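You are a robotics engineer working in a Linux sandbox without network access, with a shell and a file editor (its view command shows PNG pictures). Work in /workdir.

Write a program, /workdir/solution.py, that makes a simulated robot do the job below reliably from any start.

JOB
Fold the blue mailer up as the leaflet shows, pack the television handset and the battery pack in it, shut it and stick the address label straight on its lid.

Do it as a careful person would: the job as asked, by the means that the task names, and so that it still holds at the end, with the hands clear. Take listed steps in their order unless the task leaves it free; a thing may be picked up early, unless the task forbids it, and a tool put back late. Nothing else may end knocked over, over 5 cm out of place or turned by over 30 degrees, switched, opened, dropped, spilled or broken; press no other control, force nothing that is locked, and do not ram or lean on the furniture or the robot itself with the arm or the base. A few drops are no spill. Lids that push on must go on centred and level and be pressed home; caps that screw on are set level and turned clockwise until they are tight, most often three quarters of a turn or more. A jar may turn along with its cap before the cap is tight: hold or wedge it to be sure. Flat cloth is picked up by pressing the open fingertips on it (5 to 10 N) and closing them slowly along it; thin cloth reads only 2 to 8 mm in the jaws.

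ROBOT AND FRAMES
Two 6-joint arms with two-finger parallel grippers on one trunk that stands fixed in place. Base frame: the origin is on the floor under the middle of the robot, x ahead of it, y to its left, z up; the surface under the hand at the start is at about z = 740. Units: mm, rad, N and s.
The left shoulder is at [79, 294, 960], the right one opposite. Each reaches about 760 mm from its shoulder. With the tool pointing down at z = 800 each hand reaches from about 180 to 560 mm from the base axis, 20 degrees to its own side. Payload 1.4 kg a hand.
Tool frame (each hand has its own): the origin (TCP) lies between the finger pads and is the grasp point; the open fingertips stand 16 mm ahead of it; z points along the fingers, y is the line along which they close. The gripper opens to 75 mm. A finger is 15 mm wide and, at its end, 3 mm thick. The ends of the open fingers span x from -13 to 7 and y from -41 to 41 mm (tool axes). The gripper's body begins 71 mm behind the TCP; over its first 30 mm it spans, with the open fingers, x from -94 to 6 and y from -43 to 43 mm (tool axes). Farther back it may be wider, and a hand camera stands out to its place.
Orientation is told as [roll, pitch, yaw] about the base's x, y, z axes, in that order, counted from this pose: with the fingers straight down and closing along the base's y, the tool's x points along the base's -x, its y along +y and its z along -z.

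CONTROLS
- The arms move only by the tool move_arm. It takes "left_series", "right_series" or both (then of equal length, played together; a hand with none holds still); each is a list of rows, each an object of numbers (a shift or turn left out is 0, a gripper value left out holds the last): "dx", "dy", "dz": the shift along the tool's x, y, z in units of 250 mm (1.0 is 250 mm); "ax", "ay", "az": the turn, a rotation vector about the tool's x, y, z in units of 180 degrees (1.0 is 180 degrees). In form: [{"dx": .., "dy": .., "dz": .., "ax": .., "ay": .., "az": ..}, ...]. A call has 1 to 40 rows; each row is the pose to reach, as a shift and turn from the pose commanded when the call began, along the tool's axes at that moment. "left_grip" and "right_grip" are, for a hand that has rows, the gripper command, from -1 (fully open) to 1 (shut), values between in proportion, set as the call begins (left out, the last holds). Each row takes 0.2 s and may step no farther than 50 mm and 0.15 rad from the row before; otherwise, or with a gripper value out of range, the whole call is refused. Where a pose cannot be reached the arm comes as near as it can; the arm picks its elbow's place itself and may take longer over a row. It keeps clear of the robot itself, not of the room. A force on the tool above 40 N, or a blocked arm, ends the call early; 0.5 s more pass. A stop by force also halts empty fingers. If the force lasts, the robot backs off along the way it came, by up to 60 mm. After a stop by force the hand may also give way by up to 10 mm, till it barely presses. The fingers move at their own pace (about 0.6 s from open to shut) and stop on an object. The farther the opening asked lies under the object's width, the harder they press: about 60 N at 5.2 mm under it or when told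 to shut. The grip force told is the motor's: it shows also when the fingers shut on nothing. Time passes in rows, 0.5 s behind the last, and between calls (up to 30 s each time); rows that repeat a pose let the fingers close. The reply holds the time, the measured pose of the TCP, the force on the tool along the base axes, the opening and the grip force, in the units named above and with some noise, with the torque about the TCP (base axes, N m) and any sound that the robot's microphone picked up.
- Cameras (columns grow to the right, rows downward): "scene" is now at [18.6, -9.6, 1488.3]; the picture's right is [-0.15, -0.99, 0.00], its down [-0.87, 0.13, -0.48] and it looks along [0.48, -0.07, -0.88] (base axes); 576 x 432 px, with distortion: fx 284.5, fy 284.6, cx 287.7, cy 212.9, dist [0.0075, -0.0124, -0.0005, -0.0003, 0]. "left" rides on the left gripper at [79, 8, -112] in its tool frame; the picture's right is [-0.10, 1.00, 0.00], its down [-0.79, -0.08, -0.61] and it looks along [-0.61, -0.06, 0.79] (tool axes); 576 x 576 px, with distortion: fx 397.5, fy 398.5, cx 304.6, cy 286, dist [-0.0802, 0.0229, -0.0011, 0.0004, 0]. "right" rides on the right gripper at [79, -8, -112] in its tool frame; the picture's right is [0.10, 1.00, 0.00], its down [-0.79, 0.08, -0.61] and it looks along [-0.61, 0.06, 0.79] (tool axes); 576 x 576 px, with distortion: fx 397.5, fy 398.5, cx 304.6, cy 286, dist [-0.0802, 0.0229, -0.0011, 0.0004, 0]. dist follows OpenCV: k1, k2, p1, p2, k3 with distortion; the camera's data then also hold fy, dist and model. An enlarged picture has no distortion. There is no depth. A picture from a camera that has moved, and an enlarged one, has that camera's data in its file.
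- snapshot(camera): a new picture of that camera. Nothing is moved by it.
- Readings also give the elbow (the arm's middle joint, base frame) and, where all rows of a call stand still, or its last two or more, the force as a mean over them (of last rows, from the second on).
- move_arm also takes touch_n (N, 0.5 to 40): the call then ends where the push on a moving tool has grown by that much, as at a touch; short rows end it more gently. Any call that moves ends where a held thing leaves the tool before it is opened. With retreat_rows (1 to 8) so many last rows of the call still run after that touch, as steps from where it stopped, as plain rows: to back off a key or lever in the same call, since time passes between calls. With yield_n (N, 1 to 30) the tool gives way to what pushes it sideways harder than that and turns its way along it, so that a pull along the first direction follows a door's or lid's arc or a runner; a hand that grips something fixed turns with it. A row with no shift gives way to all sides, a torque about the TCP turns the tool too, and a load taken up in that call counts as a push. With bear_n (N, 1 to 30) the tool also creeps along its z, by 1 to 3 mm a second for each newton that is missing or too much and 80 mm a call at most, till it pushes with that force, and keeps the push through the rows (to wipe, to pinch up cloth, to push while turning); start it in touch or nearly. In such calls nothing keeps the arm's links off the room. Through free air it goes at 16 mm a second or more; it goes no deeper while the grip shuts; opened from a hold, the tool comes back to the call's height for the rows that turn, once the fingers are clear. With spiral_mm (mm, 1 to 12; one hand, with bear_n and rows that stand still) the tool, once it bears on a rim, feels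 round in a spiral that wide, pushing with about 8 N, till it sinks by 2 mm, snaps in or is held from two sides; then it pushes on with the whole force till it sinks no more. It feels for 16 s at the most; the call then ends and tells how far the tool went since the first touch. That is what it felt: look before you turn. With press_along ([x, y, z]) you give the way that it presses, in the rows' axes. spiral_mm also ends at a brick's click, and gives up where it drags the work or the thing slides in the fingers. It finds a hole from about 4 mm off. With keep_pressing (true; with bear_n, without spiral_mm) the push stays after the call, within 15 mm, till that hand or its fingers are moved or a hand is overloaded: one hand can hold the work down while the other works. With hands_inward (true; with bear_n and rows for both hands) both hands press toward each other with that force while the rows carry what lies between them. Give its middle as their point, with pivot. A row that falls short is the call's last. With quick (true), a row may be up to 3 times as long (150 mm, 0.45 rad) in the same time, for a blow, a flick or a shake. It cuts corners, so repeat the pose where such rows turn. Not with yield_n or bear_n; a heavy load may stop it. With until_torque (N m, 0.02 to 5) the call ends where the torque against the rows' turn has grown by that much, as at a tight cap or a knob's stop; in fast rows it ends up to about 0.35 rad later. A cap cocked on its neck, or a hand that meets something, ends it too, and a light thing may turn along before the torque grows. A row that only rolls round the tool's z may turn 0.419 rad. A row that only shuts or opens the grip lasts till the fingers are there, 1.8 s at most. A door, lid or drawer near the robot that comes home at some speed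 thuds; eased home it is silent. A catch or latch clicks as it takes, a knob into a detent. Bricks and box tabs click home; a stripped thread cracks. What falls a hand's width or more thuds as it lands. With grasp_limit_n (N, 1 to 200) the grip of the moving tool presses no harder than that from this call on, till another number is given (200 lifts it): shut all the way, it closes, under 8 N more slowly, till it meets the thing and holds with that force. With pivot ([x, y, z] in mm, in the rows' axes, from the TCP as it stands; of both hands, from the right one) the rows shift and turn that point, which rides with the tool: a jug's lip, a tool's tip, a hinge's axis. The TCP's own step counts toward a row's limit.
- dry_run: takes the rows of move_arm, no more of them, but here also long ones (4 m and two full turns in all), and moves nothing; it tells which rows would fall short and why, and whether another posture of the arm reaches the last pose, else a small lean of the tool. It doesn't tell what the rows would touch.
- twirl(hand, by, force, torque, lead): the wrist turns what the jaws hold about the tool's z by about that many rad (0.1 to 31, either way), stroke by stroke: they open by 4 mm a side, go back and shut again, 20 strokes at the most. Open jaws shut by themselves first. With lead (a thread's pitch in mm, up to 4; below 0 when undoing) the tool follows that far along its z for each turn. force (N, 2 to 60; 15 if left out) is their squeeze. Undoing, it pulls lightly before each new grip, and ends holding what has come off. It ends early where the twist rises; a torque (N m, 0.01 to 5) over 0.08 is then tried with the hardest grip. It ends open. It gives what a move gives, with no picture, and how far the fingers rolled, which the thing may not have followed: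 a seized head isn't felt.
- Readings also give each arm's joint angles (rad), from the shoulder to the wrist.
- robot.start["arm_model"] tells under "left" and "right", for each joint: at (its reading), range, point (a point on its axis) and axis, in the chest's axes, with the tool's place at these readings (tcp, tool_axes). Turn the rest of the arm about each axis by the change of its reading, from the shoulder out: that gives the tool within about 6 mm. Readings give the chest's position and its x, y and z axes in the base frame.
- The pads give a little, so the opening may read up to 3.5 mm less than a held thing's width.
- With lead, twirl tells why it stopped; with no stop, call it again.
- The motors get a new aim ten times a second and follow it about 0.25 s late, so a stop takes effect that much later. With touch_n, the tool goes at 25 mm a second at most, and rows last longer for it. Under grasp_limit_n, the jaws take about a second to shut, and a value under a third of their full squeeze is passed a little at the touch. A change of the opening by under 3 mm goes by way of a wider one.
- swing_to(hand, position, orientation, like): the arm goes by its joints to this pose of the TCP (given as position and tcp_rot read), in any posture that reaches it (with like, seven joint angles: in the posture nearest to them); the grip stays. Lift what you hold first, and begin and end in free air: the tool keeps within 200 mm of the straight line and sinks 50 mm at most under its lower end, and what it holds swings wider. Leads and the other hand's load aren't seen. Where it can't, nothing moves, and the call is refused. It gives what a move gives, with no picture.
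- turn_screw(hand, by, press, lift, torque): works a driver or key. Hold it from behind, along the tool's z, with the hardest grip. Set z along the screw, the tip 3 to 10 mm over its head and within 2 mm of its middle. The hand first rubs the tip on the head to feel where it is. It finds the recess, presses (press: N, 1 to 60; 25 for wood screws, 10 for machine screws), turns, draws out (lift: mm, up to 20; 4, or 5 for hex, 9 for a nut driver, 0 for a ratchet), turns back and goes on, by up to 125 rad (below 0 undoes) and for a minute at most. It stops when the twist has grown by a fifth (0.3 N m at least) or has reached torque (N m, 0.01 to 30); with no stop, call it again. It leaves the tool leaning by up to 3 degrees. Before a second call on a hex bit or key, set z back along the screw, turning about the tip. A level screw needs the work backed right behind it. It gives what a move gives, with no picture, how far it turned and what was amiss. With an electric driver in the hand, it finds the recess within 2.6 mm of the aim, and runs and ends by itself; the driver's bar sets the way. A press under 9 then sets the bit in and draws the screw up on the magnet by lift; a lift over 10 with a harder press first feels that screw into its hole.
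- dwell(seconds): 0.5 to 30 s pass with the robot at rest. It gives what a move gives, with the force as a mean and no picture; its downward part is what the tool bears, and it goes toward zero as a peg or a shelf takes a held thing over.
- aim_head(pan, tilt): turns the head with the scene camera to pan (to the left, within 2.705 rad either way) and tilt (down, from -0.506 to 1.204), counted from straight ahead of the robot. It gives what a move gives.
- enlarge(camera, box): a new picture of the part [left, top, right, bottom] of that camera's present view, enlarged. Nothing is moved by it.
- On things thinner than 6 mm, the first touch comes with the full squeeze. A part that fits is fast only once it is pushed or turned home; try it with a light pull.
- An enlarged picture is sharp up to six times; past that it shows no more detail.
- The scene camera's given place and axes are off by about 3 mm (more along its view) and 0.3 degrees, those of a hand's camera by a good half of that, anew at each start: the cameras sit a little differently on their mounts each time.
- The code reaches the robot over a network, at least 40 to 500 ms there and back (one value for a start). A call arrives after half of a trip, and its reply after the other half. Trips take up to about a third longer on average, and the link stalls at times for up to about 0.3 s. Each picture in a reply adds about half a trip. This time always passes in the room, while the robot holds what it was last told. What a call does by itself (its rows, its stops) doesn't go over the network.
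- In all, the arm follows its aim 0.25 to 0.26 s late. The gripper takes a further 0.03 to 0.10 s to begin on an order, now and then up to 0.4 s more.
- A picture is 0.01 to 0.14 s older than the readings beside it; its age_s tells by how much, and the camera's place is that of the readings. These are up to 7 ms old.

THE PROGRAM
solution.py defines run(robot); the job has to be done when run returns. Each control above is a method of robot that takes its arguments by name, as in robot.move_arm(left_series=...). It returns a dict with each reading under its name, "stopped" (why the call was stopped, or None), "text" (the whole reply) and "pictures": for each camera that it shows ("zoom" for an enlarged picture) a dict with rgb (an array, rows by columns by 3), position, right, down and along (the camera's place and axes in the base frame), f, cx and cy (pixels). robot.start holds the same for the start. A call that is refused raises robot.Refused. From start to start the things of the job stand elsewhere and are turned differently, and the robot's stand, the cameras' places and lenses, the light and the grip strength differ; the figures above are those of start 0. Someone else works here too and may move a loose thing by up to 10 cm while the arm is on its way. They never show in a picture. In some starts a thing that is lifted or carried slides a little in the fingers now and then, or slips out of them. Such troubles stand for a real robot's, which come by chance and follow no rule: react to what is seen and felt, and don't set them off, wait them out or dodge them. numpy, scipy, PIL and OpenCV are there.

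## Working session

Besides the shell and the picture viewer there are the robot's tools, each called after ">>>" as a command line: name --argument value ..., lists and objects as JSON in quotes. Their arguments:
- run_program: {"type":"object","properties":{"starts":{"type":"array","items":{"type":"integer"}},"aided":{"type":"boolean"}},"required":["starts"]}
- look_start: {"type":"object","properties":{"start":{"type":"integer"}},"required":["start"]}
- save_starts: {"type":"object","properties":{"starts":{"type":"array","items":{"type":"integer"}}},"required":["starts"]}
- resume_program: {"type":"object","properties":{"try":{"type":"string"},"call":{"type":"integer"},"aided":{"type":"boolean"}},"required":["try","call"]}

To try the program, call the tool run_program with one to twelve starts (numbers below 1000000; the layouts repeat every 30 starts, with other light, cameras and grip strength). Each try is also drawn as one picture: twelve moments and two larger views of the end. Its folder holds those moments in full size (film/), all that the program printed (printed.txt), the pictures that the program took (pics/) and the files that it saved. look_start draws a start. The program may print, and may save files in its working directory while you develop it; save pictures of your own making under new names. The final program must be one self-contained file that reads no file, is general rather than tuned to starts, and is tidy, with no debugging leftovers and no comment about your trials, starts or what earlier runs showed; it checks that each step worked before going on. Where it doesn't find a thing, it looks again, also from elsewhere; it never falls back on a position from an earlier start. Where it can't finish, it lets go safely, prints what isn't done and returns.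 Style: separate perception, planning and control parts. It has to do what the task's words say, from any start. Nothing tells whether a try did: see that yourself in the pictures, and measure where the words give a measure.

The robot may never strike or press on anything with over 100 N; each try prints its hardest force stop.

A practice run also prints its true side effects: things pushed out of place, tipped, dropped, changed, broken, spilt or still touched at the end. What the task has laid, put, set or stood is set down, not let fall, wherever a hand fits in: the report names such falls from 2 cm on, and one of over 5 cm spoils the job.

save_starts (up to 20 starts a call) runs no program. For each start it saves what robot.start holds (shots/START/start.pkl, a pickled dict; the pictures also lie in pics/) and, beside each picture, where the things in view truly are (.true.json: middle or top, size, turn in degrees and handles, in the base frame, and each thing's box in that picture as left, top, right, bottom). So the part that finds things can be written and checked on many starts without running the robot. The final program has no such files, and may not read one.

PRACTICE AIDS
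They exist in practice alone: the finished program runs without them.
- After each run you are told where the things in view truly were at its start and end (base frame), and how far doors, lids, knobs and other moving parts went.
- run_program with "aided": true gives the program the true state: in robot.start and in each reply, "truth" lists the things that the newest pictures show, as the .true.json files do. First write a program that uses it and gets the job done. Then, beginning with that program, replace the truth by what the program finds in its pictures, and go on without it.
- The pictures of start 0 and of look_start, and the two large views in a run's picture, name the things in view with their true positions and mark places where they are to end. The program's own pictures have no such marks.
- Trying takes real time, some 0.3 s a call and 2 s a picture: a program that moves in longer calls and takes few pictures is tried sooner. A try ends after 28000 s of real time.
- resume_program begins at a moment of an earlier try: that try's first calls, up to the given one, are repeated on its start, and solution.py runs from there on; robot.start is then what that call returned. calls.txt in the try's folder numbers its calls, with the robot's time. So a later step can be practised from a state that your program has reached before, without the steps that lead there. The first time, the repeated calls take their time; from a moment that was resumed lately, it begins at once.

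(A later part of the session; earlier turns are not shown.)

```bash
cd /workdir; cat src/f_walls.py; cat src/h_label.py
```

```text
    # ---- sliding the blank ----

    def slide(self, path, points):
        """Press both hands on the card and take it through the places of a path."""
        tracks = {}
        for side, point in points.items():
            spots = [place.world(point) for place in path]
            drags = [3 * step / max(np.linalg.norm(step), 20) for step in np.diff(spots, axis=0)]
            tracks[side] = [Way(spot, dragging(side, spot), drag - 10 * UP)
                            for spot, drag in zip(spots, [np.zeros(3)] + drags)]
        self.reach({side: track[0].moved(UP * 14) for side, track in tracks.items()},
                   dict.fromkeys(SIDES, 0))
        self.bear({side: track[0] for side, track in tracks.items()}, 10)
        self.go({side: track[1:] for side, track in tracks.items()}, step=18)
        for _ in range(4):
            lags = {side: (track[-1].point - self.hands[side].point()) * (1, 1, 0)
                    for side, track in tracks.items()}
            if max(map(np.linalg.norm, lags.values())) < 5:
                break
            self.go({side: [self.hands[side].way.moved(lag, self.hands[side].way.force, 2)]
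                     for side, lag in lags.items()})
        self.lift_off(SIDES)

    def square_up(self, goal):
        """Slide and turn the flat blank to the place where it is folded."""
        for _ in range(8):
            place = self.mailer.place
            if place.distance(goal) < 12 and abs(wrap(place.yaw - goal.yaw)) < 4:
                return
            path = route(place, goal, *hindrances(self.eyes.scene()))
            beyond = [abs(p.yaw - place.yaw) > 52 for p in path] + [True]
            path = path[:beyond.index(True)]
            self.slide(path, drag_points(path))
            self.park()
            self.find_blank()
        raise Setback("the blank does not follow the hands")

    # ---- the back wall ----

    def open_wing(self):
        holder = self.mailer.way((-70, 170, CARD), tool(-V, 22, unit(V + U)))
        self.pry(RIGHT, ("wing", RIGHT), (138.5, 177), turn(V, -4) @ tool(-V, 6, V), holder, 54)
        self.go({RIGHT: [self.hands[RIGHT].way.moved(self.mailer.place.axes @ vec(34, 0, -15))]}, step=12)
        self.mailer.angles["wing", RIGHT] = rest_after(54)
        self.lift_off(SIDES)

    def grip_wing(self, holder):
        """Hold the base down with the left hand and take the right wing in the other."""
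        mailer, gap = self.mailer, 42
        grip = on_wing(mailer, mailer.angles["back"], mailer.angles["lid"], 0)
        if mailer.angles["back"] < 15:
            lower = TIP - vec(0, gap / 2 + 3, 0)
            ways = [replace(grip, point=mailer.place.world(point), at=lower)
                    for point in ((160, 155, 45), (156, 178, 12), (152, 178, 3), (118, 178, 3))]
        else:
            ways = [grip.moved(-back * grip.axes @ UP) for back in (48, 0)]
        self.reach({LEFT: holder.moved(UP * 14), RIGHT: ways[0]}, {RIGHT: gap, LEFT: 0})
        self.bear({LEFT: holder}, 16)
        self.go({RIGHT: ways[1:]}, step=10)
        self.go({RIGHT: [grip.moved(rows=5)]}, {RIGHT: 0})

    def release_wing(self, wall, lid):
        """Let the creases spring back to about the given angles, and draw the fingers off."""
        free = on_wing(self.mailer, wall, lid, 0)
        self.go({RIGHT: [free]}, step=15)
        self.go({}, {RIGHT: 30})
        self.go({RIGHT: [free.moved(-50 * free.axes @ UP)]})
        self.lift_off(SIDES)

    def raise_lid(self):
        """Fold the back wall far enough for the lid to stay off the table."""
        mailer = self.mailer
        self.grip_wing(mailer.way((15, -22, CARD), tool(-U, 14, heading(30))))
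        self.go({RIGHT: [on_wing(mailer, wall, min(80 - wall, 0))
                        for wall in between(mailer.angles["back"], 96)]}, step=15)
        self.body.wait(3)
        self.go({RIGHT: [on_wing(mailer, 75, 0, 0.5)]}, step=15)
        self.release_wing(49, -2)

    def fold_back_wall(self):
        """Take the wall over by the lid's wing; the lid stays upright and so bends back."""
        mailer = self.mailer
        rest, lid = mailer.angles["back"], mailer.angles["lid"]
        self.grip_wing(mailer.way((15, -32, CARD), tool(-U, 22, heading(50))))
        self.go({LEFT: [self.hands[LEFT].way.moved(force=mailer.place.axes @ V * 3 - UP * 18)],
                 RIGHT: [on_wing(mailer, wall, np.interp(wall, (80, WALL_STOP), (lid, -62)))
                        for wall in between(rest, WALL_STOP)]}, step=15)
        self.crease(RIGHT)
        self.go({RIGHT: [on_wing(mailer, 112, -48, 0.4)]}, step=15)
        self.release_wing(86, -33)

    def shift_to(self, goal):
        """Slide the blank, whose side walls still lie flat, a short way."""
        place = self.mailer.place
        goal = replace(goal, yaw=place.yaw + wrap(goal.yaw - place.yaw))
        self.slide([place, goal], {side: vec(128 * side, -12, CARD) for side in SIDES})

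    # ---- the front wall and the ears ----

    def prop_front_wall(self):
        """Tip the blank up by its lid and let its front edge down on the left fingers."""
        mailer = self.mailer
        prop = mailer.way((FRONT_EDGE[0] + 9, FRONT_EDGE[1] + 10, 2), at_front_wall(0))
        self.reach({RIGHT: tipping(mailer, -10), LEFT: prop.moved(mailer.place.axes @ vec(0, -26, 12))},
                   dict.fromkeys(SIDES, 0))
        self.go({RIGHT: [tipping(mailer, angle) for angle in between(-10, 25, 4)]})
        DEV.get("hook", lambda *_: 0)("tipped")  # DEV
        self.go({LEFT: [prop.moved(UP * 5, rows=5), prop.moved(force=-3 * UP, rows=4)]})
        self.go({RIGHT: [tipping(mailer, angle) for angle in between(25, -8, 5)]})
        DEV.get("hook", lambda *_: 0)("let down")  # DEV
        mailer.place = replace(mailer.place, x=mailer.place.x + 4)

    def fold_front_wall(self):
        mailer, ahead = self.mailer, self.mailer.place.axes @ V
        first = max(mailer.angles["front"], 16)
        flat = mailer.angles["front"] < 12
        if flat:
            self.prop_front_wall()
        else:
            self.reach({LEFT: behind_front_wall(mailer, first, 0).moved(-14 * ahead)}, {LEFT: 0})
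        holder = mailer.way((10, 8, CARD), tool(heading(-14), 27, -U), -20 * UP)
        self.reach({RIGHT: holder.moved(UP * 30)}, {RIGHT: 0})
        left = self.hands[LEFT].way
        self.go({RIGHT: [holder.moved(UP * 14), holder.moved(UP * 4, -UP * 2, 5), replace(holder, rows=8)],
                 LEFT: [left, left, left.moved(force=flat * (4 * ahead - 3 * UP))]})
        DEV.get("hook", lambda *_: 0)("propped")  # DEV
        ways = [behind_front_wall(mailer, angle) for angle in (first, *between(first, WALL_STOP, 6))]
        ways[0].rows = 6
        self.go({LEFT: ways, RIGHT: [resisting(holder, way) for way in ways]}, step=15)
        DEV.get("hook", lambda *_: 0)("over")  # DEV
        self.crease(LEFT)
        self.go({LEFT: [behind_front_wall(mailer, *way) for way in ((112, 0.4), (80, 0), (60, 0))]},
                step=15)
        self.lift_off(SIDES, 70)

    def fold_ears(self, side, walls):
        mailer = self.mailer
        holder = mailer.way((-140 * side, -12, CARD), tool(-side * U - 0.4 * V, 22, side * U))
        self.reach({-side: holder.moved(UP * 14), side: watching(mailer.place, side)}, dict.fromkeys(SIDES, 0))
        self.bear({-side: holder}, 14)
        for wall in walls:
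            rest = mailer.angles[wall + " ear", side]
            self.twist_ear(side, wall, self.nudge_back_ear(side) if wall == "back" and rest < 28 else rest)
        self.lift_off([-side], 70)

    def nudge_back_ear(self, side):
        """Push a back ear out from under the wing; tell the angle at which it will rest."""
        mailer, top = self.mailer, 92
        rest, outward = mailer.angles["back ear", side], mailer.place.axes @ U * side
        start = behind_ear(mailer, side, rest, 0, 13)
        self.reach({side: start.moved(40 * outward)})
        self.go({side: [start] + [behind_ear(mailer, side, a) for a in between(rest, top)]}, step=12)
        self.go({side: [self.hands[side].way.moved(force=self.hands[side].way.force, rows=4),
                        behind_ear(mailer, side, 60, 0), behind_ear(mailer, side, 40, 0).moved(35 * outward)]})
        self.lift_off([side], 70)
        return rest_after(top) - 4

    def twist_ear(self, side, wall, rest):
        """Take an ear in the fingers and turn it far enough for it to rest square to its wall."""
        mailer, first = self.mailer, max(rest, 14)
        grip = on_ear(mailer, wall, side, first)
        astride = replace(grip, point=on_ear(mailer, wall, side, rest).point)
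        self.reach({side: astride.moved(-48 * astride.axes @ UP)}, {side: 34})
        self.go({side: [astride]}, step=15)
        self.go({side: [grip.moved(rows=5)]}, {side: 0}, grasp_limit_n=25)
        self.go({side: [on_ear(mailer, wall, side, angle) for angle in between(first, 150)]})
        self.body.wait(10)
        self.go({side: [on_ear(mailer, wall, side, angle) for angle in between(150, 90)]})
        self.go({}, {side: 18}, grasp_limit_n=200)
        self.lift_off([side], 55)

    # ---- the side walls ----

    def roll_side_wall(self, side):
        mailer, holder = self.mailer, holding(self.mailer, -side)
        inner, edge, upright = ("inner", side), vec(side * 224.5, 0), at_side_wall(side, 4, -4)
        u, _, w = np.abs(folded(mailer.angles, inner, (*edge, 0)))
        creased = mailer.angles["outer", side] > 35 and mailer.angles["top", side] + mailer.angles[inner] > 50
        strokes = (STRADDLE, *TUCK) if creased else (WEDGE, LIFT, *TUCK)
        if w < 13:
            self.pry(side, inner, edge, upright, holder, 54)
        else:
            first = rolling(mailer, side, strokes[0])[0].moved()
            if u > 185 and not creased:
                first = mailer.way((side * (u + 12), 0, np.clip(w - 12, 4, 50)), upright)
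            self.reach({side: first, -side: holder.moved(UP * 14)}, {side: strokes[0][0], -side: 0})
            self.bear({-side: holder})
        for stroke in strokes:
            DEV["chunk"] = DEV.get("roll chunk", 40)  # DEV
            self.body.insist({side: rolling(mailer, side, stroke)}, {side: stroke[0]}, step=10)
            if stroke is WEDGE and u > 185 and self.hands[side].push() @ mailer.place.axes @ U * side > -0.8:
                raise Setback("a side wall slipped off the finger")
        locked = self.lock_tabs(side)
        self.lift_off([side], 100)
        self.lift_off([-side], 80)
        if not locked:
            raise Setback("a side wall's tabs did not click home")
        self.locked.add(side)

    def lock_tabs(self, side):
        """Pinch the wall and stroke it downward till both of its tabs have clicked."""
        mailer, move, clicks = self.mailer, self.body.insist, self.body.clicks
        for grip in (15, 15, 21):
            move({side: [pinching(mailer, side, 24, 2, 3)]}, {side: 10.5})
            move({side: [pinching(mailer, side, 24, 4, 6)]}, {side: 0}, grasp_limit_n=grip)
            rolled = self.hands[side].gap > 2.5 * CARD
            if rolled:
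                move({side: [pinching(mailer, side, height, grip - 1) for height in (20, 12, 5)]})
                move({side: [pinching(mailer, side, 7, 0, 3)]})
            move({}, {side: 22}, grasp_limit_n=200)
            if self.body.clicks >= clicks + 2 or not rolled:
                break
        return self.body.clicks >= clicks + 2

    # ---- the label ----

    def choose_label_grasp(self, label):
        """A grasp that the right hand reaches both at the feeder and at the box, and the box's place."""
        slack = self.hands[RIGHT].slack
        for grasp, place in label_grasps():
            ways = on_label(label, grasp)
            ways += [ways[-1].moved(70 * UP)]
            ways += [laying_label(Mailer(replace(place, yaw=place.yaw + off), {}), grasp, slope)
                     for off in (-7, 7) for slope in (46, 10)]
            if all(slack(way) > 6 for way in ways):
                return grasp, place
        raise Setback("the label is out of reach")

    def turn_box(self, goal):
        self.slide([self.mailer.place, goal], {side: vec(76 * side, 0, LABEL_SPOT[2]) for side in SIDES})

    def take_label(self, label, grasp):
        before, astride, lifting, shut = on_label(label, grasp)
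        self.go({RIGHT: [before.moved(UP * 40), before]}, {RIGHT: 40}, step=45, free=True)
        self.go({RIGHT: [astride.moved(rows=3)]}, step=12)
        self.go({RIGHT: [lifting.moved(rows=2)]}, {RIGHT: 22})
        self.go({RIGHT: [shut.moved(rows=5)]}, {RIGHT: 0}, grasp_limit_n=200)
        self.go({RIGHT: [shut.moved(label.axes @ vec(24, 0, 75))]}, step=7)

    def lay_label(self, grasp):
        """Set the label's far end on the lid, roll it down and pin it while the fingers leave."""
        mailer, back = self.mailer, self.mailer.place.axes @ -V
        above = laying_label(mailer, grasp, 46)
        pin = mailer.way(LABEL_SPOT + 18 * V, tool(-U, 45, unit(U - 0.3 * V)))
        self.go({RIGHT: [above.moved(UP * 45), above.moved(UP * 12)],
                 LEFT: [pin.moved(mailer.place.axes @ vec(-110, 30, 60))]}, {LEFT: 0}, free=True)
        self.go({RIGHT: [above] + [laying_label(mailer, grasp, slope) for slope in between(46, 11, 8)]}, step=5)
        self.go({LEFT: [pin.moved(UP * 22)]}, free=True)
        self.bear({LEFT: pin}, 7)
        DEV.get("hook", lambda *_: 0)("pinned")  # DEV
        way = self.hands[RIGHT].way
        self.body.insist({RIGHT: [way.moved(rows=3)]}, {RIGHT: 14})
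        self.body.insist({RIGHT: [way.moved(back * 26), way.moved(back * 36 + UP * 25)]}, step=6)
        self.lift_off(SIDES, 35)

    def rub_label(self, middle):
        """Hold the box and stroke the label down, lane by lane from its middle."""
        mailer = self.mailer
        holder = mailer.way((-66, 0, LABEL_SPOT[2]), tool(-U, 40, U))
        ways = [mailer.way(middle + vec(u, v, 0), tool(U, 0), -5 * UP) for u, v in (
            (0, 10), (0, -37), (21, -37), (21, 37), (0, 37), (0, 10), (0, 37), (-21, 37), (-21, -37))]
        self.reach({LEFT: holder.moved(UP * 16), RIGHT: ways[0].moved(UP * 16)}, dict.fromkeys(SIDES, 0))
        self.bear({LEFT: holder, RIGHT: ways[0]}, 7)
        self.go({RIGHT: ways}, step=12)
        self.lift_off(SIDES)
```

```bash
cd /workdir; cat src/g_pack.py src/i_run.py
```

```text
    # ---- packing ----

    def choose_grasp(self, place, across, pitches):
        hand = self.hands[LEFT]
        return next((grasp for grasp in grasps(place, across, pitches)
                     if hand.slack(on_thing(place.origin, grasp)) > 6), None)

    def take(self, thing, place, across, pitches):
        """Go down to a thing, looking on the way, and grip it; tell its place and the grasp."""
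        heights = [115, 42]
        for _ in range(6):
            grasp = self.choose_grasp(place, across, pitches)
            if grasp is None:
                raise Setback(f"the {thing.name} is out of reach")
            way = on_thing(place.origin, grasp)
            if not heights:
                break
            self.go({LEFT: [self.overhead(LEFT, way, heights[0])]}, {LEFT: OPEN}, step=45, free=True)
            seen = self.locate_closely(thing, place)
            if seen is None:
                raise Setback(f"the {thing.name} is no longer where it was")
            heights = heights[1:] if seen.distance(place) < 30 else [115, 42]
            place = seen
        else:
            raise Setback(f"the {thing.name} does not lie still")
        self.go({LEFT: [way.moved(UP * 24), way.moved(rows=3)]}, {LEFT: min(grasp.width + 24, OPEN)})
        self.go({LEFT: [way.moved(rows=5)]}, {LEFT: 0}, grasp_limit_n=40)
        if abs(self.hands[LEFT].gap + 1.5 - grasp.width) > 4.5:
            self.let_go(OPEN)
            raise Setback(f"the fingers missed the {thing.name}")
        self.carried = thing, grasp
        return place, grasp

    def let_go(self, gap):
        way, self.carried = self.hands[LEFT].way, None
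        self.go({LEFT: [way.moved(rows=3)]}, {LEFT: min(gap, OPEN)}, grasp_limit_n=200)
        self.go({LEFT: [way.moved(-85 * way.axes @ UP)]})

    def stow(self, thing, place):
        """Lay a thing aside, within easy reach and out of the mailer's way."""
        place, grasp = self.take(thing, place, WIDTHS[thing], (0, 14, 28, 42))
        self.lay_aside(place.world(UP * 42))

    def lay_aside(self, start):
        thing, grasp = self.carried
        spot = free_spot(thing, {other: place for other, place in self.things.items()
                                 if other not in self.packed | {thing, LABEL}})
        ways = carrying([start, vec(*spot, TABLE + 42)], grasp, 180)
        down = ways[-1].moved(-UP * 42)
        self.go({LEFT: ways + [down.moved(UP * 6), down.moved(force=-3 * UP, rows=3)]}, step=35)
        self.let_go(grasp.width + 14)
        self.things[thing] = Place(*spot, 180 + 90 * (grasp.width == thing.length))

    def pack(self, thing, place):
        """The handset goes along the back wall and the battery pack in front of it."""
        mailer = self.mailer
        across, pitch, camera, first, last, roll = PACKING[thing]
        place, grasp = self.take(thing, place, across, (pitch,))
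        points = [place.world(UP * 25), mailer.place.world((-150, first, 78)),
                  mailer.place.world((0, first, 78))]
        if mailer.place.local(place.origin)[1] > 30:
            points.insert(1, mailer.place.world((-230, 0, 45)))
        ways = carrying(points, grasp, (mailer.place.yaw + camera) % 360)
        lean = turn(mailer.place.axes @ U, roll)
        above = replace(ways[-1], axes=lean @ ways[-1].axes)
        floor = UP * (CARD + thing.width / 2 * sin(roll) - 78)
        ahead = mailer.place.axes @ V * (last - first)
        self.go({LEFT: ways + [above.moved(rows=3)]}, step=35)
        self.go({LEFT: [above.moved(floor + UP * 5), above.moved(floor + UP * 4 + ahead, rows=3),
                        above.moved(floor + ahead, -3 * UP, 3)]}, step=15)
        self.let_go(grasp.width + 9)

    # ---- the lid ----

    def grip_tray(self, side):
        mailer = self.mailer
        self.reach({side: on_side_wall(mailer, side, 80)}, {side: 44})
        self.go({side: [on_side_wall(mailer, side)]}, step=15)
        self.go({side: [on_side_wall(mailer, side).moved(rows=5)]}, {side: 0}, grasp_limit_n=40)
        if not 4 < self.hands[side].gap < 12:
            raise Setback("the fingers missed the tray's wall")
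        self.holder = side

    def slide_tray(self, goal):
        place, side = self.mailer.place, self.holder
        start = vec(place.x, place.y, place.yaw)
        change = vec(goal.x - place.x, goal.y - place.y, wrap(goal.yaw - place.yaw))
        self.go({side: [on_side_wall(Mailer(Place(*start + change * share), {}), side).moved(force=-2 * UP)
                        for share in (0, 0.25, 0.5, 0.75, 1)]}, step=20)
        self.mailer.place = goal
        DEV["place"] = goal  # DEV

    def release_tray(self):
        side, self.holder = self.holder, None
        self.go({side: [self.hands[side].way.moved(rows=3)]}, {side: 26}, grasp_limit_n=200)
        self.lift_off([side], 55)

    def bring_tray(self, goal, holder=None):
        """Slide the tray to a place, by a given hand that goes on holding it or else by either."""
        def ease(side):
            return (side in self.locked, min(self.hands[side].slack(on_side_wall(Mailer(place, {}), side, 80))
                                             for place in (self.mailer.place, goal)))

        if holder is not None and self.holder != holder and (self.holder or ease(holder)[1] < 6):
            return self.bring_tray(SHUT_PLACE)
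        if self.holder is None:
            self.grip_tray(holder or max(SIDES, key=ease))
        self.slide_tray(goal)
        if holder is None:
            self.release_tray()

    def fold_flap(self):
        mailer, rest = self.mailer, self.mailer.angles["flap"]
        grip = on_flap(mailer, rest, 0)
        self.go({RIGHT: [grip.moved(-70 * grip.axes @ UP)]}, {RIGHT: 36}, step=45, free=True)
        self.go({RIGHT: [grip]}, step=15)
        self.go({RIGHT: [grip.moved(rows=5)]}, {RIGHT: 0}, grasp_limit_n=25)
        self.go({RIGHT: [on_flap(mailer, angle) for angle in between(rest, FLAP_FOLD)]})
        self.body.wait(10)
        self.go({RIGHT: [on_flap(mailer, 90, 0.7), on_flap(mailer, 66, 0)]})
        self.go({}, {RIGHT: 18}, grasp_limit_n=200)
        free = self.hands[RIGHT].way
        self.go({RIGHT: [free.moved(-70 * free.axes @ UP)]}, free=True)

    def fold_wing(self, side):
        """Take a wing in the fingers and turn it past upright."""
        mailer, rest = self.mailer, self.mailer.angles["wing", side]
        grip = on_raised_wing(mailer, side, max(rest, 28))
        astride = grip.moved((on_raised_wing(mailer, side, rest).point - grip.point) * 1.5)
        self.go({side: [astride.moved(-55 * grip.axes @ UP)]}, {side: 46}, step=45, free=True)
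        self.go({side: [astride]}, step=15)
        self.go({side: [grip.moved(rows=5)]}, {side: 0}, grasp_limit_n=25)
        self.go({side: [on_raised_wing(mailer, side, angle) for angle in between(max(rest, 28), WING_FOLD)]})
        self.body.wait(4)
        self.go({side: [on_raised_wing(mailer, side, angle) for angle in between(WING_FOLD, 58)]})
        self.go({}, {side: 18}, grasp_limit_n=200)
        free = self.hands[side].way
        self.go({side: [free.moved(-70 * free.axes @ UP)]}, free=True)

    def flatten_wing(self, side):
        """Push a wing over with one finger, and squeeze it onto the lid with both."""
        mailer, name, holder = self.mailer, ("wing", side), self.hands[-side].way
        lever, rest = 33, mailer.angles[name]
        ways = [astride_lid(mailer, side, -lever * cos(angle), lever * sin(angle), 54,
                            0.6 * crease_moment(name, angle, rest) / lever)
                for angle in (rest, *between(rest, 100))]
        before = ways[0].moved(mailer.place.axes @ U * side * 22)
        outside = before.moved(-55 * before.axes @ UP)
        self.go({side: [outside]}, {side: 54}, step=45, free=True)
        self.go({side: [before] + ways, -side: [holder] + [resisting(holder, way) for way in ways]}, step=15)
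        ways = [astride_lid(mailer, side, ahead, 33, 38, push) for ahead, push in ((14, 2), (32, 1.3))]
        self.body.insist({side: ways, -side: [resisting(holder, way) for way in ways]}, {side: 38}, step=15)
        self.body.insist({side: [astride_lid(mailer, side, 28, 1, 0).moved(rows=12)], -side: [holder]},
                         {side: FLAT_GAP})
        self.body.insist({side: [astride_lid(mailer, side, 10, 36, 50), before, outside]}, {side: 54})

    def hold_tray(self, side, v):
        holder = on_wall_top(self.mailer, side, v)
        self.reach({side: holder.moved(UP * 14)}, {side: 0})
        self.bear({side: holder})
        return holder

    def crease_lid(self):
        """Bring the lid down with its wings inside and its flap outside, so that it stays low."""
        mailer, spot = self.mailer, (-18, 188)
        slope = mailer.angles["back"] + mailer.angles["lid"]
        start = on_lid(mailer, slope, spot, 0, 30)
        self.go({LEFT: [start.moved(mailer.place.axes @ U * -80)]}, {LEFT: 0}, step=45, free=True)
        self.hold_tray(RIGHT, 2)
        self.go({LEFT: [start] + [on_lid(mailer, a, spot) for a in between(slope, 171)]}, step=15)
        DEV.get("hook", lambda *_: 0)("over")  # DEV
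        self.body.wait(12)
        clear = on_lid(mailer, 118, spot, 0, 6)
        self.go({LEFT: [on_lid(mailer, 150, spot, 0.4), on_lid(mailer, 130, spot, 0), clear,
                        clear.moved(-70 * clear.axes @ UP)]}, step=20)
        self.lift_off([RIGHT], 15)

    def tuck_flap(self):
        """One hand guides the flap in behind the front wall, the other holds and then presses."""
        mailer, rest = self.mailer, self.mailer.angles["flap"]
        first = astride_flap(mailer, 140, rest, 36, 0).moved(mailer.place.axes @ vec(0, 8, 18))
        self.go({RIGHT: [first.moved(mailer.place.axes @ vec(70, 0, 30)), first.moved(UP * 28)]},
                {RIGHT: TUCK_GAP}, step=45, free=True)
        holder = self.hold_tray(LEFT, -12)
        ways = [first] + [astride_flap(mailer, 140, angle, np.interp(angle, (60, 100), (36, 43)), 0.8, 0.5)
                          for angle in (rest, *between(rest, 110, 10))]
        self.go({RIGHT: ways, LEFT: [resisting(holder, way) for way in ways]}, step=8)
        DEV.get("hook", lambda *_: 0)("pushed")  # DEV
        self.go({RIGHT: [astride_flap(mailer, *way) for way in
                         ((147, 112, 42, 0.8, 1), (154, 110, 37, 0.7, 1.5), (160, 103, 28, 0.4, 2))]}, step=4)
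        DEV.get("hook", lambda *_: 0)("tucked")  # DEV
        self.go({RIGHT: [astride_flap(mailer, *way) for way in ((166, 92, 18, 0, 3), (172, 85, 7, 0, 4))]}, step=4)
        self.lift_off([LEFT], 45)
        self.go({RIGHT: [astride_flap(mailer, 180, 80, 0, 0, 12).moved(force=-12 * UP, rows=8)]})
        DEV.get("hook", lambda *_: 0)("shut")  # DEV
        self.body.wait(10)
        self.lift_off([RIGHT])

    # ---- choosing the next step from what is seen ----

    def lies_at(self, goal, within=14.0, turned=5.0):
        place = self.mailer.place
        return place.distance(goal) < within and abs(wrap(place.yaw - goal.yaw)) < turned

    def next_fold(self):
        """The next step toward the open tray; None once that stands."""
        angles = self.mailer.angles
        if angles["back"] < 35:
            if not self.lies_at(FLAT_PLACE):
                return Step("slide the blank", lambda: self.shift_to(FLAT_PLACE))
            if angles["wing", RIGHT] < 19:
                return Step("raise a wing", self.open_wing, {("wing", RIGHT): 30})
            return Step("raise the lid", self.raise_lid, {"back": 47, "lid": 0, ("wing", RIGHT): 28})
        if not self.locked and max(angles["outer", side] for side in SIDES) < 15 and not self.lies_at(WORK_PLACE):
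            return Step("slide the blank", lambda: self.shift_to(WORK_PLACE))
        if len(self.locked) == 1 and not self.lies_at(WORK_PLACE, 22, 7):
            return Step("slide the tray", lambda: self.bring_tray(WORK_PLACE))
        if not self.locked and angles["back"] < 77:
            return Step("fold the back wall", self.fold_back_wall,
                        {"back": 84, "lid": -34, ("wing", RIGHT): 23, ("back ear", LEFT): -19, ("back ear", RIGHT): -19})
        if not self.locked and angles["front"] < 77:
            return Step("fold the front wall", self.fold_front_wall,
                        {"front": 83, ("front ear", LEFT): -19, ("front ear", RIGHT): -19})
        for side in (LEFT, RIGHT):
            walls = [wall for wall in ("front", "back") if angles[wall + " ear", side] < 72]
            if walls and side not in self.locked and angles["outer", side] < 30:
                return Step(f"fold the {HAND_NAME[side]} ears", lambda: self.fold_ears(side, walls),
                            {(wall + " ear", side): 89 for wall in walls})
        for side in SIDES:
            if side not in self.locked:
                return Step(f"roll the {HAND_NAME[side]} wall", lambda: self.roll_side_wall(side),
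                            {("outer", side): 90, ("top", side): 82, ("inner", side): 98})
        return None

    def next_packing(self):
        for thing in (HANDSET, BATTERY):
            if thing not in self.packed:
                if self.holder or not self.lies_at(WORK_PLACE, 22, 7):
                    return Step("slide the tray", lambda: self.bring_tray(WORK_PLACE))
                return Step(f"pack the {thing.name}", lambda: self.fetch(thing))
        return None

    def fetch(self, thing):
        place = self.locate(thing)
        if self.choose_grasp(place, PACKING[thing][0], (PACKING[thing][1],)) is None:
            self.stow(thing, place)
            place = self.locate(thing)
        self.pack(thing, place)
        self.packed.add(thing)

    def next_shutting(self):
        """The next step toward the shut lid; None once it is shut."""
        angles = self.mailer.angles
        slope = angles["back"] + angles["lid"]
        if slope > 174:
            return None
        if slope < 100:
            jobs = [(angles["flap"] < 52, RIGHT, LID_PLACES,
                     Step("fold the tuck flap", self.fold_flap, {"flap": 63}))]
            for side in SIDES:
                wing, name = ("wing", side), HAND_NAME[side]
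                jobs += [(angles[wing] < 45, side, WING_PLACES,
                          Step(f"turn the {name} wing", partial(self.fold_wing, side), {wing: 58})),
                         (angles[wing] < 84, side, LID_PLACES,
                          Step(f"crease the {name} wing", partial(self.flatten_wing, side), {wing: 92}))]
            for wanted, side, places, step in jobs:
                if wanted and (self.holder != -side or not self.lies_at(places[side], 20, 7)):
                    return Step("slide the tray to " + step.name, lambda: self.bring_tray(places[side], -side))
                if wanted:
                    return step
        if self.holder or not self.lies_at(SHUT_PLACE, 20, 6):
            return Step("slide the tray", lambda: self.bring_tray(SHUT_PLACE))
        if slope < 122:
            return Step("crease the lid", self.crease_lid, {"back": 90, "lid": 48})
        return Step("tuck the lid in", self.tuck_flap, {"back": 91, "lid": 90, "flap": 88})

    def work_through(self, choose):
        """Do the steps that are chosen, looking after each, until none is left."""
        attempts = Counter()
        while step := choose():
            attempts[step.name] += 1
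            if attempts[step.name] > MOST_ATTEMPTS:
                raise Setback(f"could not {step.name}")
            log(f"--- {step.name} (call {DEV['n']})")  # DEV
            try:
                step.act()
            except Setback as setback:
                print(f"Trying to {step.name}: {setback}.")
                log("!!! setback", setback)  # DEV
                self.recover()
            self.look(step.expected)
            DEV.get("after", lambda *_: 0)(self, step)  # DEV

    def recover(self):
        """Put down what is carried, let go of the card and draw both hands back."""
        self.holder = None
        if self.carried and self.hands[LEFT].gap > 30:
            with suppress(Setback):
                self.lay_aside(self.hands[LEFT].point() + 10 * UP)
        self.carried = None
        for side, hand in self.hands.items():
            with suppress(Setback):
                hand.resync()
                self.body.insist({side: [hand.way.moved(rows=3)]}, {side: min(hand.gap + 14, OPEN)},
                                 grasp_limit_n=200)
                if hand.point()[2] < TABLE + 120:
                    back = hand.way.moved(-45 * hand.way.axes @ UP)
                    self.body.insist({side: [back, self.overhead(side, back, 130)]}, step=20)

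    def prepare(self):
        """Calibrate the hands, clear the table and bring the blank to where it is folded."""
        self.body.call("aim_head", pan=0.0, tilt=1.07)
        self.park(gaps=dict.fromkeys(SIDES, 0))
        self.find_blank()
        self.calibrate(first_stations(self.mailer.place))
        for thing in (HANDSET, BATTERY):
            self.locate(thing)
        for thing in (HANDSET, BATTERY):
            if in_the_way(thing, self.things[thing]):
                self.stow(thing, self.things[thing])
        self.park()
        self.find_blank()
        self.square_up(FLAT_PLACE)
        self.calibrate(working_stations())
```

```bash
cd /workdir; cat src/b_perception.py src/b_things.py
```

```text
# ======================================================================================
# Perception: pictures, the flat blank and the calibration of the hands against it
# ======================================================================================

CARD_TINT = 0.75            # log(blue / red) of the card, over that of the table


class Picture:
    """A picture with its camera's lens and place, and its colours measured against the table's."""

    def __init__(self, data):
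        self.rgb = cv2.GaussianBlur(data["rgb"].astype(np.float32), (0, 0), 0.7)
        self.position = vec(*data["position"])
        self.axes = Rotation.from_matrix(
            np.column_stack([data["right"], data["down"], data["along"]])).as_matrix()
        self.focal = vec(data["f"], data.get("fy", data["f"]))
        self.centre = vec(data["cx"], data["cy"])
        self.distortion = data.get("dist", np.zeros(5))
        self.size = vec(*self.rgb.shape[1::-1])
        self.reading = None
        red, green, blue = np.log(self.rgb + 6).transpose(2, 0, 1)
        layers = np.dstack([blue - red, 2 * green - red - blue, self.rgb.sum(2)])
        table = self._table_colour(layers)
        self.blue = (layers[..., 0] - table[0]) / CARD_TINT
        self.green = layers[..., 1] - table[1]
        self.light = layers[..., 2] / table[2]

    def _table_colour(self, layers):
        """The colour that the greener of the plain pixels on the table top have."""
        x, y = np.mgrid[270:640:4.0, -560:460:4.0]
        seen = self.sample(layers, self.project(np.stack([x, y, x * 0 + TABLE], -1))).reshape(-1, 3)
        plain = seen[(np.abs(seen[:, 0]) < 0.3) & (seen[:, 2] > 150) & (seen[:, 1] > 0.05)]
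        if len(plain) < 30:
            return vec(0, 0.14, np.percentile(layers[..., 2], 80))
        return np.median(plain[plain[:, 1] >= np.percentile(plain[:, 1], 25)], 0)

    def moved(self, change):
        """The same picture with its camera shifted and turned (mm, rad)."""
        other = copy(self)
        other.position = self.position + change[:3]
        other.axes = rotation(change[3:]) @ self.axes
        return other

    def project(self, points):
        local = (points - self.position) @ self.axes
        flat = np.clip(local[..., :2] / np.maximum(local[..., 2:], 1), -1.3, 1.3)
        k1, k2, p1, p2, k3 = self.distortion
        x, y = flat[..., 0], flat[..., 1]
        r2 = x * x + y * y
        gain = 1 + r2 * (k1 + r2 * (k2 + r2 * k3))
        bent = np.stack([x * gain + 2 * p1 * x * y + p2 * (r2 + 2 * x * x),
                         y * gain + 2 * p2 * x * y + p1 * (r2 + 2 * y * y)], -1)
        return bent * self.focal + self.centre

    def sample(self, layer, pixels):
        """A layer's values at pixels; not a number outside the picture."""
        pixels = pixels.astype(np.float32)
        return cv2.remap(layer, pixels[..., 0], pixels[..., 1], cv2.INTER_LINEAR,
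                         borderMode=cv2.BORDER_CONSTANT, borderValue=np.nan)


class TopView:
    """A picture laid out on a level plane: rows run along x and columns along y."""

    def __init__(self, picture, height, cell, low=(100, -680), high=(860, 680)):
        self.low, self.cell = vec(*low), cell
        x, y = np.meshgrid(np.arange(low[0], high[0], cell), np.arange(low[1], high[1], cell),
                           indexing="ij")
        self.points = np.stack([x, y, np.full(x.shape, TABLE + height)], -1)
        pixels = picture.project(self.points)
        self.blue, self.green, self.light = (
            picture.sample(layer, pixels) for layer in (picture.blue, picture.green, picture.light))
        self.card = self.blue > 0.5
        self.table = (np.abs(self.blue) < 0.2) & (self.green > -0.08) & (self.light > 0.5)


def blank_mask(yaw, cell, radius):
    """The flat blank turned by a yaw, on a square grid round the middle of its base."""
    mask = np.zeros((2 * radius + 1,) * 2, np.uint8)
    for panel in PANELS.values():
        corners = (panel.outline @ turn(UP, yaw).T)[:, 1::-1] / cell + radius
        cv2.fillPoly(mask, [np.round(corners * 16).astype(np.int32)], 1, shift=4)
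    return mask


def match_blank(picture, near=None):
    """A coarse place of the flat blank, anywhere or near a given one; None if there is none."""
    cell, radius = 5.0, 62
    view = TopView(picture, CARD, cell)
    evidence = np.pad(view.card.astype(np.float32) - view.table, radius)
    allowed = np.ones(view.card.shape, bool)
    yaws = np.arange(-180, 180, 3.0)
    if near:
        allowed = np.linalg.norm(view.points - near.origin, axis=-1) < 70
        yaws = near.yaw + np.arange(-12, 13, 3.0)
    best, place = 0.0, None
    for yaw in yaws:
        mask = blank_mask(yaw, cell, radius).astype(np.float32)
        template = 3 * mask - 2 * cv2.dilate(mask, np.ones((7, 7)))
        score = cv2.matchTemplate(evidence, template, cv2.TM_CCORR) * allowed / mask.sum()
        if score.max() > best:
            best, place = score.max(), Place(*view.points.reshape(-1, 3)[score.argmax(), :2], yaw)
    return place if best > (0.15 if near else 0.6) else None


def _rim():
    """Points along the flat blank's outer edge, and the directions away from the card."""
    mask = cv2.morphologyEx(blank_mask(0, 1.0, 300), cv2.MORPH_CLOSE, np.ones((7, 7)))
    points, normals = [], []
    for panel in PANELS.values():
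        for a, b in zip(panel.outline, np.roll(panel.outline, -1, 0)):
            count = int(np.linalg.norm(b - a) / 6)
            normal = np.cross(unit(b - a), UP)
            for point in (a + (b - a) * (i + 0.5) / count for i in range(count)):
                u, v = (point + 5 * normal)[:2].round().astype(int) + 300
                at_tab = abs(point[0]) > 224 and 15 < abs(point[1]) < 41
                at_notch = abs(point[0]) < 12 and point[1] < 0
                if not (mask[u, v] or at_tab or at_notch):
                    points.append(point)
                    normals.append(normal)
    return np.array(points), np.array(normals)


RIM_POINTS, RIM_NORMALS = _rim()


def find_rim(picture, place, reach):
    """Where the picture steps from card to table, across the rim and within `reach` px of it."""
    points = place.world(RIM_POINTS)
    pixels = picture.project(points)
    normals = unit(picture.project(place.world(RIM_POINTS + RIM_NORMALS)) - pixels + 1e-9)
    steps = np.arange(-reach - 4, reach + 4.1, 0.5)
    lines = pixels[:, None] + steps[:, None] * normals[:, None]
    blue, light = picture.sample(picture.blue, lines), picture.sample(picture.light, lines)
    valid = (blue[:, :-16] > 0.6) & (blue[:, 16:] < 0.35) & (light[:, 16:] > 0.55)
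    fall = np.where(valid, blue[:, 6:-10] - blue[:, 10:-6], 0)
    found = fall.max(1) > 0.2
    near_peak = np.abs(np.arange(fall.shape[1]) - fall.argmax(1)[:, None]) <= 3
    weights = (np.maximum(fall, 0) * near_peak)[found]
    shifts = weights @ steps[8:-8] / weights.sum(1)
    return points[found], pixels[found] + shifts[:, None] * normals[found], normals[found]


def fit_blank(picture, place):
    """The place of the flat blank, refined from a coarse one; None if it does not fit."""
    for reach in (14, 7, 3):
        points, targets, normals = find_rim(picture, place, reach)
        if len(points) < 60:
            return None
        local = place.local(points)
        fit = least_squares(
            lambda p: ((picture.project(Place(*p).world(local)) - targets) * normals).sum(1),
            vec(place.x, place.y, place.yaw), loss="soft_l1", f_scale=1.0)
        place = Place(*fit.x)
    return place


Sighting = namedtuple("Sighting", "place position axes spread")


def sight_blank(picture, guess):
    """The camera's pose against the flat blank, as if that lay exactly at the guess."""
    coarse = match_blank(picture, guess)
    if coarse is None:
        return None
    twist = np.radians(guess.yaw - coarse.yaw) * UP
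    change = np.r_[guess.world(coarse.local(picture.position)) - picture.position, twist]
    scale = vec(1, 1, 1, 0.004, 0.004, 0.004)

    def misfit(trial):
        off = ((picture.moved(trial).project(points) - targets) * normals).sum(1)
        return np.r_[off, trial / scale / 40]

    for reach in (30, 18, 10, 5, 3):
        points, targets, normals = find_rim(picture.moved(change), guess, reach)
        if len(points) < 30:
            return None
        fit = least_squares(misfit, change, loss="soft_l1" if reach > 10 else "cauchy",
                            f_scale=max(0.7, reach / 8), x_scale=scale)
        change = fit.x
    if np.median(np.abs(fit.fun)) > 0.8:
        return None
    seen = picture.moved(change)
    return Sighting(guess, seen.position, seen.axes, 2 * np.linalg.inv(fit.jac.T @ fit.jac))


class Calibration:
    """How far the joints and the cameras' mounts are off, from sightings of the flat blank."""
    SCENE = 0
    MOUNT = {SCENE: slice(0, 6), RIGHT: slice(6, 12), LEFT: slice(12, 18)}
    JOINTS = {RIGHT: slice(18, 24), LEFT: slice(24, 30)}
    PRIOR = np.r_[2.5, 2.5, 4, [0.004] * 3, [1.2, 1.2, 1.8, 0.002, 0.002, 0.002] * 2,
                  [0.015, 0.015, 0.015, 0.06, 0.06, 0.06] * 2]
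    NOISE = {SCENE: vec(0.3, 0.3, 0.3, 3e-4, 3e-4, 3e-4),
             RIGHT: vec(1, 1, 1, 0.005, 0.005, 0.005), LEFT: vec(1, 1, 1, 0.005, 0.005, 0.005)}

    def __init__(self, hands, pictures):
        self.hands = hands
        self.mounts = {}
        for side, hand in hands.items():
            picture = Picture(pictures[hand.name])
            self.mounts[side] = (hand.read_axes.T @ (picture.position - hand.read_tcp),
                                 hand.read_axes.T @ picture.axes)
        self.values = np.zeros(30)
        self.places = []
        self.sightings = []

    def reading(self, camera, picture):
        """What the robot says of a camera's pose: the pose itself, or its arm's joints."""
        if camera == self.SCENE:
            return picture.position, picture.axes
        (shift, mount), hand = self.mounts[camera], self.hands[camera]
        axes = picture.axes @ mount.T
        return hand.arm.solve(picture.position - axes @ shift, axes, hand.joints)[0]

    def pose(self, camera, reading, values):
        if camera == self.SCENE:
            position, axes = reading
        else:
            tcp, tool_axes = self.hands[camera].arm.pose(reading + values[self.JOINTS[camera]])
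            shift, mount = self.mounts[camera]
            position, axes = tcp + tool_axes @ shift, tool_axes @ mount
        error = values[self.MOUNT[camera]]
        return position + axes @ error[:3], axes @ rotation(error[3:])

    def picture(self, camera, data):
        """A picture with its camera's pose corrected."""
        picture = Picture(data)
        picture.reading = self.reading(camera, picture)
        picture.position, picture.axes = self.pose(camera, picture.reading, self.values)
        return picture

    def learn(self, place, pictures):
        """Take in pictures of the blank lying near one place; tell how many each camera gave."""
        counts = dict.fromkeys(self.MOUNT, 0)
        for camera, picture in pictures:
            sighting = sight_blank(picture, place)
            if sighting:
                spread = sighting.spread + np.diag(self.NOISE[camera] ** 2)
                whiten = np.linalg.inv(np.linalg.cholesky(spread))
                self.sightings.append((len(self.places), camera, picture.reading, sighting, whiten))
                counts[camera] += 1
        self.places.append(vec(place.x, place.y, place.yaw))
        fit = least_squares(self._misfit, np.r_[self.values, np.ravel(self.places)],
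                            loss="soft_l1", f_scale=2.0,
                            x_scale=np.r_[self.PRIOR, np.ones(3 * len(self.places))])
        self.values, self.places = fit.x[:30], list(fit.x[30:].reshape(-1, 3))
        for side, hand in self.hands.items():
            hand.recalibrate(self.values[self.JOINTS[side]])
        log("calibration", counts, np.degrees(self.values[18:]), self.values[:18] / self.PRIOR[:18], "rms", np.sqrt((fit.fun[:-30 - 3 * len(self.places)].reshape(-1, 6) ** 2).mean(1)), self.places)  # DEV
        return counts

    def _misfit(self, unknowns):
        values, places, rows = unknowns[:30], unknowns[30:].reshape(-1, 3), []
        for index, camera, reading, seen, whiten in self.sightings:
            place = Place(*places[index])
            position, axes = self.pose(camera, reading, values)
            back = seen.place.axes @ place.axes.T
            rows.append(whiten @ np.r_[seen.place.world(place.local(position)) - seen.position,
                                       rotvec(back @ axes @ seen.axes.T)])
        return np.r_[np.ravel(rows), values / self.PRIOR, np.ravel(places - self.places) / 30]


# ======================================================================================
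# Perception: the loose things
# ======================================================================================

Thing = namedtuple("Thing", "name length width bottom top")
HANDSET = Thing("television handset", 136, 42, 0, 17)
BATTERY = Thing("battery pack", 60, 45, 0, 16)
LABEL = Thing("address label", 85, 62, 75, 75)
FEEDER = Thing("label feeder", 122, 122, 0, 75)


def corners(thing, margin=0.0):
    """A thing's corners in its own frame, whose x runs along its length."""
    x, y = thing.length / 2 + margin, thing.width / 2 + margin
    return np.array([(a * x, b * y, z) for z in (thing.top, thing.bottom)
                     for a, b in ((1, 1), (-1, 1), (-1, -1), (1, -1))], float)


def feeder_of(label):
    """The feeder's place from that of the label, whose x points to its free end."""
    return Place(*label.world(-40 * U)[:2], label.yaw)


def ramp(values, zero, one):
    return np.clip((values - zero) / (one - zero), 0, 1)


def outline_layer(picture, thing):
    """For each pixel, from 0 to 1, how far it may belong to the thing."""
    if thing is LABEL:
        return (ramp(picture.light - 2.5 * picture.green, 1.3, 1.55)
                * ramp(np.abs(picture.blue), 0.55, 0.35))
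    foreign = [ramp(picture.green, -0.04, -0.11), ramp(picture.light, 0.6, 0.35),
               ramp(picture.blue, -0.25, -0.6)]
    return np.max(foreign, 0) * ramp(picture.blue, 0.45, 0.25)


def looks_like(picture, thing, place):
    """Whether the print and the surroundings at a place are those of the thing."""
    def share(mask, margin=-3.0, shift=0.0):
        face = place.world(corners(thing, margin)[:4] + shift * U)
        total, area = cover(mask.astype(np.float32), picture.project(face))
        return total / max(area, 1)

    if thing is BATTERY:
        return share((picture.green > 0.3) & (picture.blue < -0.6)) > 0.5
    if thing is HANDSET:
        red = (picture.green < -0.3) & (picture.blue < -0.3)
        keys = picture.light > 1.2 * cv2.blur(picture.light, (15, 15))
        return 0.002 < share(red) < 0.1 and share(keys) > 0.03
    dark = (picture.light < 0.8) & (picture.blue < 0.5)
    return 0.02 < share(picture.light < 1.15) < 0.5 and share(dark, 20) - share(dark) / 3 > 0.3


def cover(layer, polygon):
    """The sum of a layer over a convex polygon, and the polygon's area."""
    low = np.clip(np.floor(polygon.min(0)).astype(int) - 1, 0, None)
    patch = layer[low[1]:max(int(polygon[:, 1].max()) + 3, 0),
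                  low[0]:max(int(polygon[:, 0].max()) + 3, 0)]
    if patch.size == 0:
        return 0.0, 0.0
    fine = np.zeros(np.array(patch.shape) * 4, np.uint8)
    hull = cv2.convexHull(np.round(((polygon - low) * 4 + 1.5) * 16).astype(np.int32))
    cv2.fillConvexPoly(fine, hull, 255, shift=4)
    mask = cv2.resize(fine, patch.shape[::-1], interpolation=cv2.INTER_AREA) / 255
    return (mask * patch).sum(), mask.sum()


def climb(score, start, steps, rounds=5):
    """Maximise a score by trying steps along each unknown, halving them round by round."""
    best, value = np.array(start, float), score(start)
    for size in 0.5 ** np.arange(rounds):
        for _ in range(8):
            before = value
            for move in np.vstack([steps, -steps]) * size:
                trial = score(best + move)
                if trial > value:
                    best, value = best + move, trial
            if value == before:
                break
    return best, value


def find_thing(picture, thing, near=None):
    """Where a thing lies (its yaw is that of its length, up to a half turn), or None."""
    layer = outline_layer(picture, thing)
    scale = picture.focal[0] / np.linalg.norm(picture.position - vec(400, 0, TABLE))
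    layer = np.maximum(layer, _small_holes(layer, (50 * scale) ** 2))

    def score(p):
        total, area = cover(layer, picture.project(Place(*p).world(corners(thing))))
        return total - area / 2

    for guess in _candidates(picture, thing, layer, near):
        place = Place(*climb(score, guess, np.diag([4.0, 4.0, 4.0]))[0])
        outline = picture.project(place.world(corners(thing)))
        total, area = cover(layer, outline)
        wide_total, wide_area = cover(layer, picture.project(place.world(corners(thing, 10))))
        whole = (outline > 0).all() and (outline < picture.size).all() and total > 0.82 * area
        alone = wide_total - total < 0.4 * (wide_area - area)
        if DEV.get("v"): print("   cand", thing.name, guess, whole, round(total / max(area, 1), 2), round((wide_total - total) / max(wide_area - area, 1), 2), looks_like(picture, thing, place))  # DEV
        if whole and alone and looks_like(picture, thing, place):
            return replace(place, yaw=180 + wrap(place.yaw, 180))
    return None


def _small_holes(layer, largest):
    labels, _ = ndimage.label(layer < 0.5)
    holes = (np.bincount(labels.ravel()) < largest)[labels] & (labels > 0)
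    return cv2.dilate(holes.astype(np.float32), np.ones((3, 3)))


def _candidates(picture, thing, layer, near):
    """The few places where a patch of about the thing's shape stands out best."""
    cell, radius = 4.0, 24
    view = TopView(picture, thing.top, cell)
    layer = np.nan_to_num(picture.sample(layer, picture.project(view.points)), nan=0.6)
    layer = np.pad(layer, radius, constant_values=0.6)
    grid = np.stack(np.mgrid[-radius:radius + 1, -radius:radius + 1], -1) * cell
    yaws, scores = np.arange(0, 180, 10.0), []
    for yaw in yaws:
        beyond = (np.abs(grid @ turn(UP, yaw)[:2, :2]) - corners(thing)[0, :2]).max(-1)
        inner, ring = beyond < 0, (beyond > 8) & (beyond < 24)
        template = (inner / inner.sum() - ring / ring.sum()).astype(np.float32)
        scores.append(cv2.matchTemplate(layer, template, cv2.TM_CCORR))
    best, turns = np.max(scores, 0), yaws[np.argmax(scores, 0)]
    if near:
        best[np.linalg.norm(view.points - near.origin, axis=-1) > 170] = 0
    best[view.points[..., 0] > (620 if thing is LABEL else 780)] = 0
    for _ in range(6):
        index = np.unravel_index(best.argmax(), best.shape)
        if best[index] < 0.45:
            return
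        yield vec(*view.points[index][:2], turns[index])
        best[np.linalg.norm(view.points - view.points[index], axis=-1) < 50] = 0


def hindrances(picture):
    """A grid, with its origin and cell, of what the sliding blank should keep clear of."""
    view = TopView(picture, 0, 2.5)
    foreign = ~(view.table | view.card) & (view.points[..., 0] > 275)
    foreign |= view.points[..., 0] < 165
    rows, columns = foreign.shape
    return foreign.reshape(rows // 4, 4, columns // 4, 4).mean((1, 3)) > 0.7, view.low, 10.0
```

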